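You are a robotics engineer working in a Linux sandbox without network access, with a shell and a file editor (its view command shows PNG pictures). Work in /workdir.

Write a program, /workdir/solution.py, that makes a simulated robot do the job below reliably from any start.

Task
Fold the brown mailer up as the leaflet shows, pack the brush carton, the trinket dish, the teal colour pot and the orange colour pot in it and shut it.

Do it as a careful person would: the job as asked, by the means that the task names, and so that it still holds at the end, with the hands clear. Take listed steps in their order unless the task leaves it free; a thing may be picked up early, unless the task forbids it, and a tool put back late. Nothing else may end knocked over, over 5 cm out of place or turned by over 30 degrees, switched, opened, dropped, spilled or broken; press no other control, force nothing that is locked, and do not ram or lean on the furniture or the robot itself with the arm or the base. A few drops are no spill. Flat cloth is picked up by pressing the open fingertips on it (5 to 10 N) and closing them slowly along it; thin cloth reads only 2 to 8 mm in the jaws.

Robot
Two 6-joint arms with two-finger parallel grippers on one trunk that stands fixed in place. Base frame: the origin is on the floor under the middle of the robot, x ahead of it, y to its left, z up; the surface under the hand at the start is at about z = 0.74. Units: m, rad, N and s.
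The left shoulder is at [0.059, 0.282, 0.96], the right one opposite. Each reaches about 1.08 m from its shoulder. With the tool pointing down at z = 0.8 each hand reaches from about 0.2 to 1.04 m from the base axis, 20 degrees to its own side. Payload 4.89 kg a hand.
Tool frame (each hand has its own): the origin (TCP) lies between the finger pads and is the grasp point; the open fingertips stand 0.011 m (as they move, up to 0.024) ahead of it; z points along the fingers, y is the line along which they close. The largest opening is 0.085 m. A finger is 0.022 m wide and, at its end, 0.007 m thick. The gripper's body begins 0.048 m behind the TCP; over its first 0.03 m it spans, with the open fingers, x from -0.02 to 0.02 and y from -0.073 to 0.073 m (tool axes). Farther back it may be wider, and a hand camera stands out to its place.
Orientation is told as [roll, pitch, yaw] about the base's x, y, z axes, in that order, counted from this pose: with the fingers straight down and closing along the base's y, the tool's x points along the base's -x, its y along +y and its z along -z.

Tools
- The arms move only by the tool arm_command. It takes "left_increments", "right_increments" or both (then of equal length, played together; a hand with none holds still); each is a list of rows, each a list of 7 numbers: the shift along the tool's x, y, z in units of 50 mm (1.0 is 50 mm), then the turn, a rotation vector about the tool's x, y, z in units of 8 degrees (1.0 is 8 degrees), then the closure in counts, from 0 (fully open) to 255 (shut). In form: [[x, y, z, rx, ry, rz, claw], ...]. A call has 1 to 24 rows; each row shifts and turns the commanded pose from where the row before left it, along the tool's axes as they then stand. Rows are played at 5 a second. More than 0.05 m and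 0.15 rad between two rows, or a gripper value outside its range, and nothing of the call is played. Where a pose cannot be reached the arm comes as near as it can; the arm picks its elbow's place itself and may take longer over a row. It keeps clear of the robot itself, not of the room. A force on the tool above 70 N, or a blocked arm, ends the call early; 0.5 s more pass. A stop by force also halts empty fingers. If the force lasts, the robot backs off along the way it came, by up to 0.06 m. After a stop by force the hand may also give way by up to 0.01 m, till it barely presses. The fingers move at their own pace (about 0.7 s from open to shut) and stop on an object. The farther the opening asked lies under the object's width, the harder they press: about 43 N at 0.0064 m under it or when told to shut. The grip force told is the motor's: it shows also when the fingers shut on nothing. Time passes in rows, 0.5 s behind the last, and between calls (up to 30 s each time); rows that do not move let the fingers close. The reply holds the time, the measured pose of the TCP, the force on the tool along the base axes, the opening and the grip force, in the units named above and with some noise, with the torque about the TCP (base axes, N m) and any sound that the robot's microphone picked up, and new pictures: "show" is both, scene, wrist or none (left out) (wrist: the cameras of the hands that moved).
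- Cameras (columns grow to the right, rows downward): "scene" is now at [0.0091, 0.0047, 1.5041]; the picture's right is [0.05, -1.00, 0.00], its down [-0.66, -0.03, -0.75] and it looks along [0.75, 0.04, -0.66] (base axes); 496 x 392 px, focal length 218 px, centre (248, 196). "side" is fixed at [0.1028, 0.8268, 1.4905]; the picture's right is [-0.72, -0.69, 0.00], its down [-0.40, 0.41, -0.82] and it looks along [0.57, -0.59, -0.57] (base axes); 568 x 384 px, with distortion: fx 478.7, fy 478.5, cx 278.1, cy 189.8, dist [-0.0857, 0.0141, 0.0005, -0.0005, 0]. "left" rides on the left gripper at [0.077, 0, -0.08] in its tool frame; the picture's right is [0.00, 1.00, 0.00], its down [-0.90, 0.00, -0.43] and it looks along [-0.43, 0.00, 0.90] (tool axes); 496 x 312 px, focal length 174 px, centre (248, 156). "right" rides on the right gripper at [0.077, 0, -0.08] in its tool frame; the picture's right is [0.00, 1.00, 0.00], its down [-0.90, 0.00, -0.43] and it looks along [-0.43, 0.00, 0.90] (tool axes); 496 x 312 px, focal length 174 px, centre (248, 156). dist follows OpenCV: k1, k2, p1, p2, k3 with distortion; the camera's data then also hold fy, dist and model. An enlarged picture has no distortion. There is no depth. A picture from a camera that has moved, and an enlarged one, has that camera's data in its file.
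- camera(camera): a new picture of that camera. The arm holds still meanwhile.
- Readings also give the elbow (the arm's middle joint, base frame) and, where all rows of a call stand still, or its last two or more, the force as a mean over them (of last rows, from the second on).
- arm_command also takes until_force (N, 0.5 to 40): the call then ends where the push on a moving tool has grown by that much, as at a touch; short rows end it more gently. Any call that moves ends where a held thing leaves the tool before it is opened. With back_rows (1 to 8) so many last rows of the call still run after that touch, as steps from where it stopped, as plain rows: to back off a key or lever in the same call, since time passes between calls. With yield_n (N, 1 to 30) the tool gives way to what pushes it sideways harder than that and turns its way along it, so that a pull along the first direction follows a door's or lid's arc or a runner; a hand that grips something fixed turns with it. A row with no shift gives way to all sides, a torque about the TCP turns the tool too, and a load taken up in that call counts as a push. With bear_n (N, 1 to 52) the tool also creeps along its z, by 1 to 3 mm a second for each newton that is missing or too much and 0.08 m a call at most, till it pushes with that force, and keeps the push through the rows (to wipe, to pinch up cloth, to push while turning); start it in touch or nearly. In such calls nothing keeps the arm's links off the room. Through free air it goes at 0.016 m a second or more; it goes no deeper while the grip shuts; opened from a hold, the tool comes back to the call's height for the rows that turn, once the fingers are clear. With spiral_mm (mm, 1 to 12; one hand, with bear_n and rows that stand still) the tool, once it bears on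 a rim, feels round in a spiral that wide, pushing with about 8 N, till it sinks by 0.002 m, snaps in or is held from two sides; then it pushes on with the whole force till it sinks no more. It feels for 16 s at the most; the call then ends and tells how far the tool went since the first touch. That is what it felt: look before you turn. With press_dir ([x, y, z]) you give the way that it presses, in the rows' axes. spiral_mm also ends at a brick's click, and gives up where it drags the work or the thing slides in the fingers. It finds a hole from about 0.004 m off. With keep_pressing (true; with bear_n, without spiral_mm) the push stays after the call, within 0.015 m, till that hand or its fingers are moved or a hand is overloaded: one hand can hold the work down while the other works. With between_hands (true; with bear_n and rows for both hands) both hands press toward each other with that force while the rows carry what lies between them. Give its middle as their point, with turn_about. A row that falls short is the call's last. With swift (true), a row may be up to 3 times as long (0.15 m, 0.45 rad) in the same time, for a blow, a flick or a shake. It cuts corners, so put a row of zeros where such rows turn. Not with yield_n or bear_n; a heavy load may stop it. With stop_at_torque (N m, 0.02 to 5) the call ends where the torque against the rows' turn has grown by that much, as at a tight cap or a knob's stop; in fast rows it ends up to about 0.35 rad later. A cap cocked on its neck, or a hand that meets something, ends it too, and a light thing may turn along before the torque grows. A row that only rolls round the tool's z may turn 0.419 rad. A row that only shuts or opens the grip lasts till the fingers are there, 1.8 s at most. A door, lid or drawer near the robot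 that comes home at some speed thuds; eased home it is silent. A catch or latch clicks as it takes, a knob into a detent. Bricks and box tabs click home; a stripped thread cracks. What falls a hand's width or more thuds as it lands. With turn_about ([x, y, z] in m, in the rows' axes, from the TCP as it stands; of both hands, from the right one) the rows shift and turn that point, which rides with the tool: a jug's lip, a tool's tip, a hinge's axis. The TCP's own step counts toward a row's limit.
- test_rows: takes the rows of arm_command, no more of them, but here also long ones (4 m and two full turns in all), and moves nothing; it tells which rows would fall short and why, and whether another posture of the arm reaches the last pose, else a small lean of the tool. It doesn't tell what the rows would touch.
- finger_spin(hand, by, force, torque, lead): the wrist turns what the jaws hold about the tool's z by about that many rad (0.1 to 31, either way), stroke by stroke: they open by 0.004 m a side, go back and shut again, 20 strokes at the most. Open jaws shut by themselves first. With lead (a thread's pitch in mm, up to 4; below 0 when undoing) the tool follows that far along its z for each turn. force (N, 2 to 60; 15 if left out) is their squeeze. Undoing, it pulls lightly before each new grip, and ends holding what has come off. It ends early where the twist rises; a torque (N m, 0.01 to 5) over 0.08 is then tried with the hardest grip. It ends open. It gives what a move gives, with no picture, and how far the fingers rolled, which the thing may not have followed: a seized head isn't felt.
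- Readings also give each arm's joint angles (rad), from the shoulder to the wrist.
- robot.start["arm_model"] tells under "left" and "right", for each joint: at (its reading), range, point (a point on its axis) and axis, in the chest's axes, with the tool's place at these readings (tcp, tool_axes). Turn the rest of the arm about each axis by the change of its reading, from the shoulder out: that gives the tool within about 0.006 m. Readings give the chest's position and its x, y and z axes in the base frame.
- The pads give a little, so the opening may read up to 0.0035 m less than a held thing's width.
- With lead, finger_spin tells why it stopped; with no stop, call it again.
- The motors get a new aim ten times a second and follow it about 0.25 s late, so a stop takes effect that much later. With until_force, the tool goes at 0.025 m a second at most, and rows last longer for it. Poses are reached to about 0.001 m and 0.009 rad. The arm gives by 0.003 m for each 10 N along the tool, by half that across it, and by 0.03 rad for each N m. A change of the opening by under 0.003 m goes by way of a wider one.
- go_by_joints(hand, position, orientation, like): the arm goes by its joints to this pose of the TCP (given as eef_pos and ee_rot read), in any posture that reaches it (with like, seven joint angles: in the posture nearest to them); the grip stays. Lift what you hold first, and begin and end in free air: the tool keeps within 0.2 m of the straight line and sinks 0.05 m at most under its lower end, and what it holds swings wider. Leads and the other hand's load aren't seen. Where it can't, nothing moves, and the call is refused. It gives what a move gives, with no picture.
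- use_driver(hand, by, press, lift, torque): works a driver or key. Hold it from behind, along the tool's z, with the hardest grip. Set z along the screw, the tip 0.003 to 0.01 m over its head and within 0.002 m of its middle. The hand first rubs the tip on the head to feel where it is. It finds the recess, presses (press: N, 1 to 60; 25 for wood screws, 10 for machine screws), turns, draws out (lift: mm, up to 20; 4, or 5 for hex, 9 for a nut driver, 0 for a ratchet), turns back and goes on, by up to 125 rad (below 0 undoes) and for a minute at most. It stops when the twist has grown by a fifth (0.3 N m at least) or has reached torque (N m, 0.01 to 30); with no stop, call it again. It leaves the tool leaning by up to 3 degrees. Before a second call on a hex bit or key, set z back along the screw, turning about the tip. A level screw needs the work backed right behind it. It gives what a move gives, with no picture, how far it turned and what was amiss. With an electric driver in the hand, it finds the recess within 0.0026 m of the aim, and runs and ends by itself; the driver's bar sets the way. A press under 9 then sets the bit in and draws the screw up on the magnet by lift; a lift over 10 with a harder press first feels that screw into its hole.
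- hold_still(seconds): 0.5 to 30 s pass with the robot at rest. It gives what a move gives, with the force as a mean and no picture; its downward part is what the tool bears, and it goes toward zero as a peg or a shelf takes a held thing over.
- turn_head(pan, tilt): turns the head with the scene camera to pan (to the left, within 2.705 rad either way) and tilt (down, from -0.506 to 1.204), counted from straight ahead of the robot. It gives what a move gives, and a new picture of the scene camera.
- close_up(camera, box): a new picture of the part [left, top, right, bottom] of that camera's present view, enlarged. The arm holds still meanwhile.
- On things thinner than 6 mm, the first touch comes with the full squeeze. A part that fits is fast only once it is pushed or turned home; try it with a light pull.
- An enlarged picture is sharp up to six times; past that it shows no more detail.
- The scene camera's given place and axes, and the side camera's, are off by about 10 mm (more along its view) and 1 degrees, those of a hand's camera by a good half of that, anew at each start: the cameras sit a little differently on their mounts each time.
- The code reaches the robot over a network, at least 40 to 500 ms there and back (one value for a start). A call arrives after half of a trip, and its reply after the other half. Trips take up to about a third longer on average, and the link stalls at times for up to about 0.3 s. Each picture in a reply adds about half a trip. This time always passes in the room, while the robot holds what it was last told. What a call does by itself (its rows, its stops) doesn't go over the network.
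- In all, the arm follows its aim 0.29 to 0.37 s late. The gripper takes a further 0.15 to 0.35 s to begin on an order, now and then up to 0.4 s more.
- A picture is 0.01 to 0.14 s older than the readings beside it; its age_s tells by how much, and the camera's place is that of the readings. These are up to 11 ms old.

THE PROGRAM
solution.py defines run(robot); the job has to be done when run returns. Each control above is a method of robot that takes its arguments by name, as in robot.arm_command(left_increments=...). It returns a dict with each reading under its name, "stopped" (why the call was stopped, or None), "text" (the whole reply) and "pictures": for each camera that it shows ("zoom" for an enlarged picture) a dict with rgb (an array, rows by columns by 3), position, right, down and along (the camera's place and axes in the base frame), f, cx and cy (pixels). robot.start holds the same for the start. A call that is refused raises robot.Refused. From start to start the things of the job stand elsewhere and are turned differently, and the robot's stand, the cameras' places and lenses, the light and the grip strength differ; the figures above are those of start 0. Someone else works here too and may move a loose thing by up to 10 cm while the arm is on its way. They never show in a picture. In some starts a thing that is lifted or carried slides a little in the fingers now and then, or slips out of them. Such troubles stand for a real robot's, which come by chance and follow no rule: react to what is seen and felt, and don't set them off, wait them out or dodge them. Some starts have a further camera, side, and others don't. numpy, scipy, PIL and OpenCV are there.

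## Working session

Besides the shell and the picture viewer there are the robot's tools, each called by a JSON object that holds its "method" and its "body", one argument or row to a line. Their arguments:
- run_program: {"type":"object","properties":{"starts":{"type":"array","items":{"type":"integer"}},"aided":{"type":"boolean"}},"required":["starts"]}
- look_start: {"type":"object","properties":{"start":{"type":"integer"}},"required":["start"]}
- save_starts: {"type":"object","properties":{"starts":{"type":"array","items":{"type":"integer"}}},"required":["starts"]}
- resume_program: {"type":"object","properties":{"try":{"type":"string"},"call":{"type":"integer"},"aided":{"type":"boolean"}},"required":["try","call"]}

Start 0 reads:
time_s: 0.0
left_eef_pos: [0.7104, 0.2834, 1.012]
left_ee_rot: [0.0, 0.0, 0.0]
left_wrist_force: [-0.2, -0.5, -0.1]
left_moment: [0.07, 0.02, 0.0]
left_width: 0.0853
left_gripper_force: 0.0
left_joint angles: [0.003, 0.414, 0.0, 1.403, 1.815, 1.571, 0.003]
left_elbow: [0.2304, 0.4129, 1.3462]
right_eef_pos: [0.6487, -0.2203, 1.063]
right_ee_rot: [0.0, 0.0, 0.0]
right_wrist_force: [-0.1, 0.8, -0.2]
right_moment: [-0.03, -0.01, 0.0]
right_width: 0.0852
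right_gripper_force: 0.1
right_joint angles: [0.11, 0.286, 0.0, 1.445, 1.731, 1.571, 0.11]
right_elbow: [0.1798, -0.4017, 1.3663]
chest position: [-0.0001, -0.0, 0.96]
chest axes: [[1.0, 0.0, 0.0], [0.0, 1.0, 0.0], [0.0, 0.0, 1.0]]
head pan, tilt: [0.049, 0.724]
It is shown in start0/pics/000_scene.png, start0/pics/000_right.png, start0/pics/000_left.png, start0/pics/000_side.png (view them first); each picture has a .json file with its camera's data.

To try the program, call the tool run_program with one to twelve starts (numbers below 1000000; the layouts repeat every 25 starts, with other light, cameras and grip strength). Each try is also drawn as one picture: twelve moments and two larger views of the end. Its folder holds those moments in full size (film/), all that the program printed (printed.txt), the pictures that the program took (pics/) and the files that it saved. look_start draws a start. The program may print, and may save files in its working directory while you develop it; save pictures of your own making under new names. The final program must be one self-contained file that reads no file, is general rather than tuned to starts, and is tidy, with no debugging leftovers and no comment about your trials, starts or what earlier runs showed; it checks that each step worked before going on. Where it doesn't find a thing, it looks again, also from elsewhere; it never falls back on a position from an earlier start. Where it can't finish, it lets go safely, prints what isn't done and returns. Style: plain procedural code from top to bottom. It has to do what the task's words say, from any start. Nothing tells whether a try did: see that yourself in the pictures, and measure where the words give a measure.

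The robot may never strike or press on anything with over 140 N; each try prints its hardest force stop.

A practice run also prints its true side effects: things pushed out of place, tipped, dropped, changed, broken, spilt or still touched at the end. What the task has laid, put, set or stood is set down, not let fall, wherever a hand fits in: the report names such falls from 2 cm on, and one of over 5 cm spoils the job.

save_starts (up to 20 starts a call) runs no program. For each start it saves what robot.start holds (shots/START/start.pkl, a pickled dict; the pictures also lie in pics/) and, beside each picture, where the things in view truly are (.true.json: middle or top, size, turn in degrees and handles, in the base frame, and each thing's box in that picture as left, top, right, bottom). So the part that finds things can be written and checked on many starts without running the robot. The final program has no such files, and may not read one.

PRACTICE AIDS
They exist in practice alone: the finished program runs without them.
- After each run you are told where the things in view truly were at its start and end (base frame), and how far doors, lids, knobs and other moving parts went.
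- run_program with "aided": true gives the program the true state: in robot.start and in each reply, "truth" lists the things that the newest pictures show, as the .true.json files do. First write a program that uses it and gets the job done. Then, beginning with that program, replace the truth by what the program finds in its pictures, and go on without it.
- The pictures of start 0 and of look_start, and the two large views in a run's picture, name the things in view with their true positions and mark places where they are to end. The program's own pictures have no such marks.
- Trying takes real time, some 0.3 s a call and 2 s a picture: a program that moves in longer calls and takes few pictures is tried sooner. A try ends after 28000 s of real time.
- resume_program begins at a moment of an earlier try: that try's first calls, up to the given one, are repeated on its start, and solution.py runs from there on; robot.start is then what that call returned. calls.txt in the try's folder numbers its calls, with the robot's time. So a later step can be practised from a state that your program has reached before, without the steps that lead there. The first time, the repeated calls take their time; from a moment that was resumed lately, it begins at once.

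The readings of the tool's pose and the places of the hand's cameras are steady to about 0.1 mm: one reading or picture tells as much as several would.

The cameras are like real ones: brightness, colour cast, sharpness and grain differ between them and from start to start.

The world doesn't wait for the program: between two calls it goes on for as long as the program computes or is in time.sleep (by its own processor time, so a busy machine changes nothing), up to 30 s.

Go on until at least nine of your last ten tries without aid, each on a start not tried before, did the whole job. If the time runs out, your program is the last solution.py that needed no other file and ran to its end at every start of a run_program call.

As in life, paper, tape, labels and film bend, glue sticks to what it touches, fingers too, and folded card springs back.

```bash
cd /workdir; ls -laR . | head -60; cat start0/pics/*.json; nproc; free -g; python3 -c "import numpy, scipy, cv2, PIL; print(numpy.__version__, scipy.__version__, cv2.__version__, PIL.__version__)"; python3 --version; pip list 2>/dev/null
```

```text
.:
total 16
drwxr-xr-x  4 agent agent 4096 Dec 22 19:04 .
drwxr-xr-x 22 root  root  4096 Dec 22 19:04 ..
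drwxr-xr-x  2 agent agent 4096 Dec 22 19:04 pics
drwxr-xr-x  3 agent agent 4096 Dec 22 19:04 start0

./pics:
total 8
drwxr-xr-x 2 agent agent 4096 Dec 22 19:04 .
drwxr-xr-x 4 agent agent 4096 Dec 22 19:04 ..

./start0:
total 12
drwxr-xr-x 3 agent agent 4096 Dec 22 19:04 .
drwxr-xr-x 4 agent agent 4096 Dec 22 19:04 ..
drwxr-xr-x 2 agent agent 4096 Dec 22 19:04 pics

./start0/pics:
total 1068
drwxr-xr-x 2 agent agent   4096 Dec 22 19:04 .
drwxr-xr-x 3 agent agent   4096 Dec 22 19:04 ..
-rw-r--r-- 1 agent agent    190 Jan  1  1970 000_left.json
-rw-r--r-- 1 agent agent 239157 Jan  1  1970 000_left.png
-rw-r--r-- 1 agent agent    195 Jan  1  1970 000_right.json
-rw-r--r-- 1 agent agent 229975 Jan  1  1970 000_right.png
-rw-r--r-- 1 agent agent    198 Jan  1  1970 000_scene.json
-rw-r--r-- 1 agent agent 271955 Jan  1  1970 000_scene.png
-rw-r--r-- 1 agent agent    276 Jan  1  1970 000_side.json
-rw-r--r-- 1 agent agent 317039 Jan  1  1970 000_side.png
{"position": [0.6328, 0.2829, 1.0925], "right": [0.001, 1.0, 0.0004], "down": [0.9018, -0.001, 0.4321], "along": [0.4321, 0.0, -0.9018], "f": 174.5, "cx": 248.0, "cy": 156.0, "age_s": 0.079}{"position": [0.571, -0.2195, 1.1427], "right": [0.0011, 1.0, 0.0008], "down": [0.9018, -0.0013, 0.4322], "along": [0.4322, 0.0003, -0.9018], "f": 174.5, "cx": 248.0, "cy": 156.0, "age_s": 0.094}{"position": [0.0091, 0.0047, 1.5041], "right": [0.0493, -0.9988, 0.0], "down": [-0.6617, -0.0326, -0.7491], "along": [0.7482, 0.0369, -0.6625], "f": 217.9, "cx": 248.0, "cy": 196.0, "age_s": 0.075}{"position": [0.1028, 0.8268, 1.4905], "right": [-0.7207, -0.6932, 0.0], "down": [-0.3952, 0.4108, -0.8216], "along": [0.5696, -0.5921, -0.57], "f": 478.7, "cx": 278.1, "cy": 189.8, "fy": 478.5, "dist": [-0.0857, 0.0141, 0.0005, -0.0005, 0], "model": "radial",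 "age_s": 0.084}2
               total        used        free      shared  buff/cache   available
Mem:               3           0           3           0           0           3
Swap:              0           0           0
2.3.5 1.16.1 4.12.0 12.3.0
Python 3.13.15
```

View /workdir/start0/pics/000_scene.png

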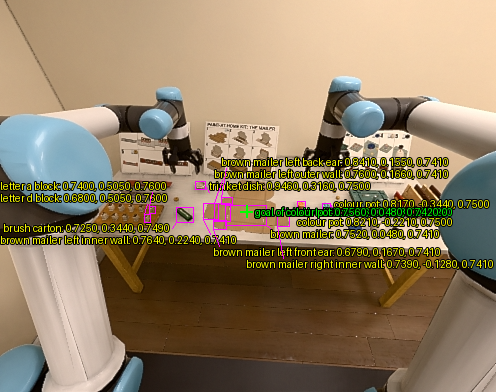

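View /workdir/start0/pics/000_right.png

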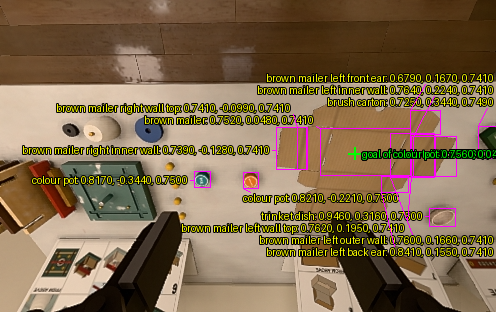

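View /workdir/start0/pics/000_left.png

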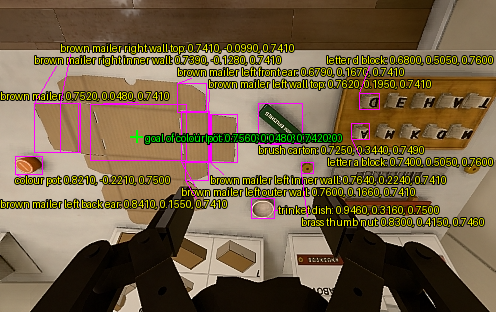

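View /workdir/start0/pics/000_side.png

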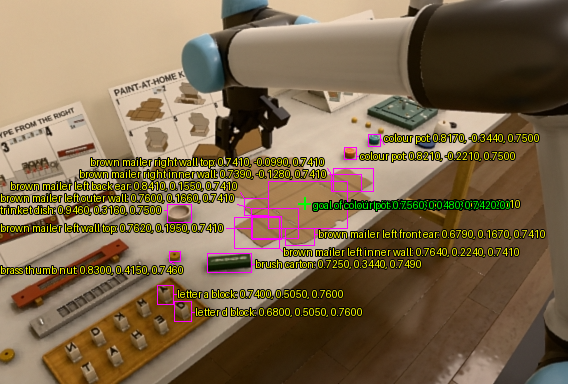

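{"method": "save_starts", "body": {
  "starts": [0,1,2,3,4,5,6,7,8,9,10,11,12,13,14,15,16,17,18,19]
}}

```text
shots/0: start.pkl, pics/000_scene.true.json, pics/000_right.true.json, pics/000_left.true.json, pics/000_side.true.json
shots/1: start.pkl, pics/000_scene.true.json, pics/000_right.true.json, pics/000_left.true.json, pics/000_side.true.json
shots/2: start.pkl, pics/000_scene.true.json, pics/000_right.true.json, pics/000_left.true.json, pics/000_side.true.json
shots/3: start.pkl, pics/000_scene.true.json, pics/000_right.true.json, pics/000_left.true.json, pics/000_side.true.json
shots/4: start.pkl, pics/000_scene.true.json, pics/000_right.true.json, pics/000_left.true.json, pics/000_side.true.json
shots/5: start.pkl, pics/000_scene.true.json, pics/000_right.true.json, pics/000_left.true.json, pics/000_side.true.json
shots/6: start.pkl, pics/000_scene.true.json, pics/000_right.true.json, pics/000_left.true.json, pics/000_side.true.json
shots/7: start.pkl, pics/000_scene.true.json, pics/000_right.true.json, pics/000_left.true.json, pics/000_side.true.json
shots/8: start.pkl, pics/000_scene.true.json, pics/000_right.true.json, pics/000_left.true.json, pics/000_side.true.json
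shots/9: start.pkl, pics/000_scene.true.json, pics/000_right.true.json, pics/000_left.true.json, pics/000_side.true.json
shots/10: start.pkl, pics/000_scene.true.json, pics/000_right.true.json, pics/000_left.true.json, pics/000_side.true.json
shots/11: start.pkl, pics/000_scene.true.json, pics/000_right.true.json, pics/000_left.true.json, pics/000_side.true.json
shots/12: start.pkl, pics/000_scene.true.json, pics/000_right.true.json, pics/000_left.true.json, pics/000_side.true.json
shots/13: start.pkl, pics/000_scene.true.json, pics/000_right.true.json, pics/000_left.true.json, pics/000_side.true.json
shots/14: start.pkl, pics/000_scene.true.json, pics/000_right.true.json, pics/000_left.true.json, pics/000_side.true.json
shots/15: start.pkl, pics/000_scene.true.json, pics/000_right.true.json, pics/000_left.true.json, pics/000_side.true.json
shots/16: start.pkl, pics/000_scene.true.json, pics/000_right.true.json, pics/000_left.true.json, pics/000_side.true.json
shots/17: start.pkl, pics/000_scene.true.json, pics/000_right.true.json, pics/000_left.true.json, pics/000_side.true.json
shots/18: start.pkl, pics/000_scene.true.json, pics/000_right.true.json, pics/000_left.true.json, pics/000_side.true.json
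shots/19: start.pkl, pics/000_scene.true.json, pics/000_right.true.json, pics/000_left.true.json, pics/000_side.true.json
```

```bash
cd /workdir; cat > solution.py <<'EOF'
import numpy as np
from PIL import Image
def run(robot):
    print(robot.start.keys())
    print(robot.start["text"])
    print(robot.start["arm_model"])
    print(robot.start.get("truth"))
    r = robot.close_up(camera="scene", box=[195,112,290,187])
    print(r["text"])
    r = robot.close_up(camera="scene", box=[200,118,245,155])
    r = robot.close_up(camera="scene", box=[240,118,285,155])
    r = robot.close_up(camera="scene", box=[200,145,245,182])
    r = robot.close_up(camera="scene", box=[240,145,285,182])
    r = robot.close_up(camera="side", box=[100,50,300,185])
    r = robot.close_up(camera="left", box=[20,50,260,230])
    r = robot.close_up(camera="right", box=[260,80,480,220])
    print({k:(v if k!='rgb' else v.shape) for k,v in r["pictures"]["zoom"].items()})
    print(r.keys())
EOF
```

```text
(no output)
```

{"method": "run_program", "body": {
  "starts": [0],
  "aided": true
}}

```text
start 0: the program ran to its end; ended at 2 s after 8 calls; force stops 0; side effects: none; picture: runs/002_start0/film.png
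truly, at the start (base frame, m): brown mailer middle [0.752, 0.048, 0.741], turned -94.0 degrees; brush carton middle [0.725, 0.344, 0.749], turned -128.0 degrees; brown mailer inside top [0.756, 0.048, 0.742], turned -94.0 degrees; trinket dish middle [0.946, 0.316, 0.75], turned -110.0 degrees; colour pot middle [0.817, -0.344, 0.75], turned -179.0 degrees; colour pot middle [0.821, -0.221, 0.75], turned -159.0 degrees; brown mailer left inner wall middle [0.764, 0.224, 0.741], turned to 0.0 degrees (shut 90.0, open 0.0); brown mailer left wall top middle [0.762, 0.195, 0.741], turned to 0.0 degrees (shut 90.0, open 0.0); brown mailer left front ear middle [0.679, 0.167, 0.741], turned to -0.0 degrees (shut 90.0, open 0.0); brown mailer left outer wall middle [0.76, 0.166, 0.741], turned to -0.0 degrees (shut 90.0, open 0.0); brass thumb nut middle [0.83, 0.415, 0.746], turned -90.0 degrees; brown mailer left back ear middle [0.841, 0.155, 0.741], turned to 0.0 degrees (shut 90.0, open 0.0); letter d block middle [0.68, 0.505, 0.76], turned 94.0 degrees; letter a block middle [0.74, 0.505, 0.76], turned -85.0 degrees; brown mailer right inner wall middle [0.739, -0.128, 0.741], turned to 0.0 degrees (shut 90.0, open 0.0); brown mailer right wall top middle [0.741, -0.099, 0.741], turned to 0.0 degrees (shut 90.0, open 0.0)
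truly, at the end (base frame, m): brown mailer middle [0.752, 0.048, 0.741], turned -94.0 degrees; brush carton middle [0.725, 0.344, 0.749], turned -128.0 degrees; brown mailer inside top [0.756, 0.048, 0.742], turned -94.0 degrees; trinket dish middle [0.946, 0.316, 0.75], turned -110.0 degrees; colour pot middle [0.817, -0.344, 0.75], turned -179.0 degrees; colour pot middle [0.821, -0.221, 0.75], turned -159.0 degrees; brown mailer left inner wall middle [0.764, 0.224, 0.741], turned to 0.0 degrees (shut 90.0, open 0.0); brown mailer left wall top middle [0.762, 0.195, 0.741], turned to 0.0 degrees (shut 90.0, open 0.0); brown mailer left front ear middle [0.679, 0.167, 0.741], turned to -0.0 degrees (shut 90.0, open 0.0); brown mailer left outer wall middle [0.76, 0.166, 0.741], turned to -0.0 degrees (shut 90.0, open 0.0); brass thumb nut middle [0.83, 0.415, 0.746], turned -90.0 degrees; brown mailer left back ear middle [0.841, 0.155, 0.741], turned to 0.0 degrees (shut 90.0, open 0.0); letter d block middle [0.68, 0.505, 0.76], turned 94.0 degrees; letter a block middle [0.74, 0.505, 0.76], turned -85.0 degrees; brown mailer right inner wall middle [0.739, -0.128, 0.741], turned to 0.0 degrees (shut 90.0, open 0.0); brown mailer right wall top middle [0.741, -0.099, 0.741], turned to 0.0 degrees (shut 90.0, open 0.0)
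truly, parts that move: brown mailer left inner wall turns from 90 (shut) to 0 (open) degrees: 0 at the start, 0 to 0 on the way, 0 at the end; brown mailer left wall top turns from 90 (shut) to 0 (open) degrees: 0 at the start, 0 to 0 on the way, 0 at the end; brown mailer left front ear turns from 90 (shut) to 0 (open) degrees: -0 at the start, -0 to -0 on the way, -0 at the end; brown mailer left outer wall turns from 90 (shut) to 0 (open) degrees: -0 at the start, -0 to -0 on the way, -0 at the end; brown mailer left back ear turns from 90 (shut) to 0 (open) degrees: 0 at the start, 0 to 0 on the way, 0 at the end; brown mailer right inner wall turns from 90 (shut) to 0 (open) degrees: 0 at the start, 0 to 0 on the way, 0 at the end; brown mailer right wall top turns from 90 (shut) to 0 (open) degrees: 0 at the start, 0 to 0 on the way, 0 at the end
0, 'foot_top_z': [0.74, 0.761]}, {'name': 'colour pot', 'centre': [0.821, -0.221, 0.75], 'size': [0.037, 0.037, 0.021], 'yaw': -159.0, 'tilt': 0, 'foot_top_z': [0.74, 0.761]}, {'name': 'brown mailer left inner wall', 'centre': [0.764, 0.224, 0.741], 'handles': [[0.766, 0.243, 0.741]], 'moves': 'turns', 'axis': [1.0, -0.07, 0.0], 'pivot': [0.762, 0.197, 0.741], 'now': 0.0, 'shut_open': [90.0, 0.0]}, {'name': 'brown mailer left wall top', 'centre': [0.762, 0.195, 0.741], 'moves': 'turns', 'axis': [1.0, -0.07, 0.0], 'pivot': [0.762, 0.193, 0.741], 'now': 0.0, 'shut_open': [90.0, 0.0]}, {'name': 'brown mailer left front ear', 'centre': [0.679, 0.167, 0.741], 'handles': [[0.684, 0.186, 0.741]], 'moves': 'turns', 'axis': [1.0, -0.07, 0.0], 'pivot': [0.675, 0.142, 0.741], 'now': -0.0, 'shut_open': [90.0, 0.0]}, {'name': 'brown mailer left outer wall', 'centre': [0.76, 0.166, 0.741], 'moves': 'turns', 'axis': [1.0, -0.07, 0.0], 'pivot':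 [0.758, 0.139, 0.741], 'now': -0.0, 'shut_open': [90.0, 0.0]}, {'name': 'brass thumb nut', 'centre': [0.83, 0.415, 0.746], 'size': [0.025, 0.025, 0.012], 'yaw': -90.0, 'tilt': 0, 'foot_top_z': [0.74, 0.752]}, {'name': 'brown mailer left back ear', 'centre': [0.841, 0.155, 0.741], 'handles': [[0.839, 0.175, 0.741]], 'moves': 'turns', 'axis': [1.0, -0.07, 0.0], 'pivot': [0.841, 0.13, 0.741], 'now': 0.0, 'shut_open': [90.0, 0.0]}, {'name': 'letter d block', 'centre': [0.68, 0.505, 0.76], 'size': [0.016, 0.028, 0.031], 'yaw': 94.0, 'tilt': 0, 'foot_top_z': [0.745, 0.776]}, {'name': 'letter a block', 'centre': [0.74, 0.505, 0.76], 'size': [0.016, 0.028, 0.031], 'yaw': -85.0, 'tilt': 0, 'foot_top_z': [0.745, 0.776]}, {'name': 'brown mailer right inner wall', 'centre': [0.739, -0.128, 0.741], 'handles': [[0.737, -0.146, 0.741]], 'moves': 'turns', 'axis': [-1.0, 0.07, 0.0], 'pivot': [0.741, -0.101, 0.741], 'now': 0.0, 'shut_open': [90.0, 0.0]}, {'name': 'brown mailer right wall top', 'centre': [0.741, -0.099, 0.741], 'moves': 'turns', 'axis': [-1.0, 0.07, 0.0], 'pivot': [0.741, -0.096, 0.741], 'now': 0.0, 'shut_open': [90.0, 0.0]}]
5.22 times; it has an f, cx and cy of its own
{'position': array([ 0.571 , -0.2195,  1.1427]), 'right': array([1.1e-03, 1.0e+00, 8.0e-04]), 'down': array([ 0.9018, -0.0013,  0.4321]), 'along': array([ 4.321e-01,  3.000e-04, -9.018e-01]), 'f': 388.9, 'cx': -23.9, 'cy': 169.4, 'age_s': 0.075, 'rgb': (312, 496, 3)}
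dict_keys(['stopped', 'text', '2.23 times; it has an f, cx and cy of its own', 'truth', 'pictures'])
```

```bash
cd /workdir; ls -R runs | head -50; cat runs/002_start0/printed.txt | cut -c1-3000; cat runs/002_start0/calls.txt
```

```text
runs:
002_start0

runs/002_start0:
calls.txt
film
film.png
pics
printed.txt
solution.py

runs/002_start0/film:
00_0s.png
01_0s.png
02_0s.png
03_0s.png
04_0s.png
05_0s.png
06_2s.png
07_2s.png
08_2s.png
09_2s.png
10_2s.png
11_2s.png

runs/002_start0/pics:
000_left.json
000_left.png
000_right.json
000_right.png
000_scene.json
000_scene.png
000_side.json
000_side.png
001_zoom.json
001_zoom.png
002_zoom.json
002_zoom.png
003_zoom.json
003_zoom.png
004_zoom.json
004_zoom.png
005_zoom.json
005_zoom.png
006_zoom.json
006_zoom.png
007_zoom.json
007_zoom.png
008_zoom.json
008_zoom.png
dict_keys(['stopped', 'text', 'time_s', 'left_eef_pos', 'left_ee_rot', 'left_wrist_force', 'left_moment', 'left_width', 'left_gripper_force', 'left_joint angles', 'left_elbow', 'right_eef_pos', 'right_ee_rot', 'right_wrist_force', 'right_moment', 'right_width', 'right_gripper_force', 'right_joint angles', 'right_elbow', 'chest position', 'chest axes', 'head pan, tilt', 'truth', 'pictures', 'arm_model'])
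time_s: 0.0
left_eef_pos: [0.7104, 0.2834, 1.012]
left_ee_rot: [0.0, 0.0, 0.0]
left_wrist_force: [-0.2, -0.5, -0.1]
left_moment: [0.07, 0.02, 0.0]
left_width: 0.0853
left_gripper_force: 0.0
left_joint angles: [0.003, 0.414, 0.0, 1.403, 1.815, 1.571, 0.003]
left_elbow: [0.2304, 0.4129, 1.3462]
right_eef_pos: [0.6487, -0.2203, 1.063]
right_ee_rot: [0.0, 0.0, 0.0]
right_wrist_force: [-0.1, 0.8, -0.2]
right_moment: [-0.03, -0.01, 0.0]
right_width: 0.0852
right_gripper_force: 0.1
right_joint angles: [0.11, 0.286, 0.0, 1.445, 1.731, 1.571, 0.11]
right_elbow: [0.1798, -0.4017, 1.3663]
chest position: [-0.0001, -0.0, 0.96]
chest axes: [[1.0, 0.0, 0.0], [0.0, 1.0, 0.0], [0.0, 0.0, 1.0]]
head pan, tilt: [0.049, 0.724]
{'left': {'at': [0.00367, 0.41312, 0.0, 1.40272, 1.81584, 1.57045, 0.00367], 'range': [[-2.96706, 2.96706], [-1.65806, 1.95477], [0.0, 0.0], [0.03491, 2.86234], [-1.15192, 4.76475], [-2.96706, 2.96706], [-3.05433, 3.05433]], 'point': [[0.06, 0.42, 0.0], [0.0595, 0.282, 0.0], [0.0595, 0.282, 0.0], [0.2306, 0.4124, 0.3893], [0.6109, 0.411, 0.2942], [0.6104, 0.284, 0.2942], [0.7104, 0.2836, 0.1942]], 'axis': [[0.0, 0.0, -1.0], [0.0037, 1.0, 0.0], [0.0, 0.0, 0.0], [0.0037, 1.0, 0.0], [-0.0037, -1.0, 0.0], [1.0, -0.0037, 0.0001], [-0.0001, 0.0003, 1.0]], 'slides': [False, False, False, False, False, False, False], 'tcp': [0.7104, 0.2835, 0.0522], 'tool_axes': [[-1.0, 0.0, -0.0001], [0.0, 1.0, -0.0003], [0.0001, -0.0003, -1.0]]}, 'right': {'at': [0.10978, 0.28658, 0.0, 1.44443, 1.73102, 1.5708, 0.10978], 'range': [[-2.96706, 2.96706], [-1.65806, 1.95477], [0.0, 0.0], [0.03491, 2.86234], [-1.15192, 4.76475], [-2.96706, 2.96706], [-3.05433, 3.05433]], 'point': [[0.06, -0.42, 0.0], [0.0449, -0.2828, 0.0], [0.0449, -0.2828, 0.0], [0.1787, -0.3999, 0.4077], [0.5633, -0.3575, 0.3451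], [0.5494, -0.2313, 0.3451], [0.6488, -0.2203, 0.2451]], 'axis': [[0.0, 0.0, 1.0], [-0.1095, 0.994, 0.0], [0.0, 0.0, 0.0], [-0.1095, 0.994, 0.0], [0.1095, -0.994, 0.0], [-0.994, -0.1095, 0.0], [0.0, 0.0, -1.0]], 'slides': [False, False, False, False, False, False, False], 'tcp': [0.6488, -0.2203, 0.1031], 'tool_axes': [[-1.0, 0.0, 0.0], [0.0, 1.0, 0.0], [0.0, 0.0, -1.0]]}}
[{'name': 'brown mailer', 'centre': [0.752, 0.048, 0.741], 'size': [0.181, 0.112, 0.002], 'yaw': -94.0, 'tilt': 0, 'foot_top_z': [0.74, 0.742]}, {'name': 'brush carton', 'centre': [0.725, 0.344, 0.749], 'size': [0.095, 0.028, 0.018], 'yaw': -128.0, 'tilt': 0, 'foot_top_z': [0.74, 0.758]}, {'name': 'brown mailer inside', 'top': [0.756, 0.048, 0.742], 'size': [0.142, 0.086], 'yaw': -94.0}, {'name': 'trinket dish', 'centre': [0.946, 0.316, 0.75], 'size': [0.058, 0.055, 0.02], 'yaw': -110.0, 'tilt': 0, 'foot_top_z': [0.74, 0.76]}, {'name': 'colour pot', 'centre': [0.817, -0.344, 0.75], 'size': [0.037, 0.037, 0.021], 'yaw': -179.0, 'tilt': 0, 'foot_top_z': [0.74, 0.761]}, {'name': 'colour pot', 'centre': [0.821, -0.221, 0.75], 'size': [0.037, 0.037, 0.021], 'yaw': -159.0, 'tilt': 0, 'foot_top_z': [0.74, 0.761]}, {'name': 'brown mailer left inner wall', 'centre': [0.764, 0.224, 0.741], 'handles': [[0.766, 0.243, 0.741]], 'moves': 'turns', 'axis': [1.0, -0.07, 0.0], 'pivot': [0.762, 0.197, 0.741], 'now': 0.0, 'shut_open': [90.0, 0.0]}, {'name': 'brown mailer left wall top', 'centre': [0.762, 0.195, 0.741], 'moves': 'turns', 'axis': [1.0, -0.07, 0.0], 'pivot': [0.762, 0.193, 0.741], 'now': 0.0, 'shut_open': [90.0, 0.0]}, {'name': 'brown mailer left front ear', 'centre': [0.679, 0.167, 0.741], 'handles': [[0.684, 0.186, 0.741]], 'moves': 'turns', 'axis': [1.0, -0.07, 0.0], 'pivot': [0.675, 0.142, 0.741], 'now':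 -0.0, 'shut_open': [90.0, 0.0]}, {'name': 'brown mailer left outer wall', 'centre': [0.76, 0.166, 0.741], 'moves': 'turns', 'axis': [1.0, -0.07, 0.0], 'pivot': [0.758, 0.139, 0.741], 'now': -0.0, 'shut_open': [90.0, 0.0]}, {'name': 'brass thumb nut', 'centre': [0.83, 0.415, 0.746], 'size': [0.025, 0.025, 0.012], 'yaw': -90.0, 'tilt': 0, 'foot_top_z': [0.74, 0.752]}, {'name': 'brown mailer left back ear', 'centre': [0.841, 0.155, 0.741], 'handles': [[0.839, 0.175, 0.741]], 'moves': 'turns', 'axis': [1.0, -0.07, 0.0], 'pivot': [0.841, 0.13, 0.741], 'now': 0.0, 'shut_open': [90.0, 0.0]}, {'name': 'letter d block', 'centre': [0.68, 0.505, 0.76], 'size': [0.016, 0.028, 0.031], 'yaw': 94.0, 'tilt': 0, 'foot_top_z': [0.745, 0.776]}, {'name': 'letter a block', 'centre': [0.74, 0.505, 0.76], 'size': [0.016, 0.028, 0.031], 'yaw': -85.0, 'tilt': 0, 'foot_top_z': [0.745, 0.776]}, {'name': 'brown mailer right inner wall', 'centre': [0.739, -0.128, 0.741], 'handles': [[0.737, -0.146, 0.741]], 'moves': 'turns', 'axis': [-1.0, 0.07, 0.0], 'pivot': [0.741, -0.101, 0.741], 'now': 0.0, 'shut_open': [90.0, 0.0]}, {'name': 'brown mailer right wall top', 'centre': [0.741, -0.099, 0.741], 'moves': 'turns', 'axis': [-1.0, 0.07, 0.0], 'pivot': [0.741, -0.096, 0.741], 'now': 0.0, 'shut_open': [90.0, 0.0]}]
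5.22 times; it has an f, cx and cy of its own
{'position': array([ 0.571 , -0.2195,  1.1427]), 'right': array([1.1e-03, 1.0e+00, 8.0e-04]), 'down': array([ 0.9018, -0.0013,  0.4321]), 'along': array([ 4.321e-01,  3.000e-04, -9.018e-01]), 'f': 388.9, 'cx': -23.9, 'cy': 169.4, 'age_s': 0.075, 'rgb': (312, 496, 3)}
dict_keys(['stopped', 'text', '2.23 times; it has an f, cx and cy of its own', 'truth', 'pictures'])
1 0.1 s close_up
2 0.4 s close_up
3 0.6 s close_up
4 0.9 s close_up
5 1.1 s close_up
6 1.4 s close_up
7 1.6 s close_up
8 1.9 s close_up
```

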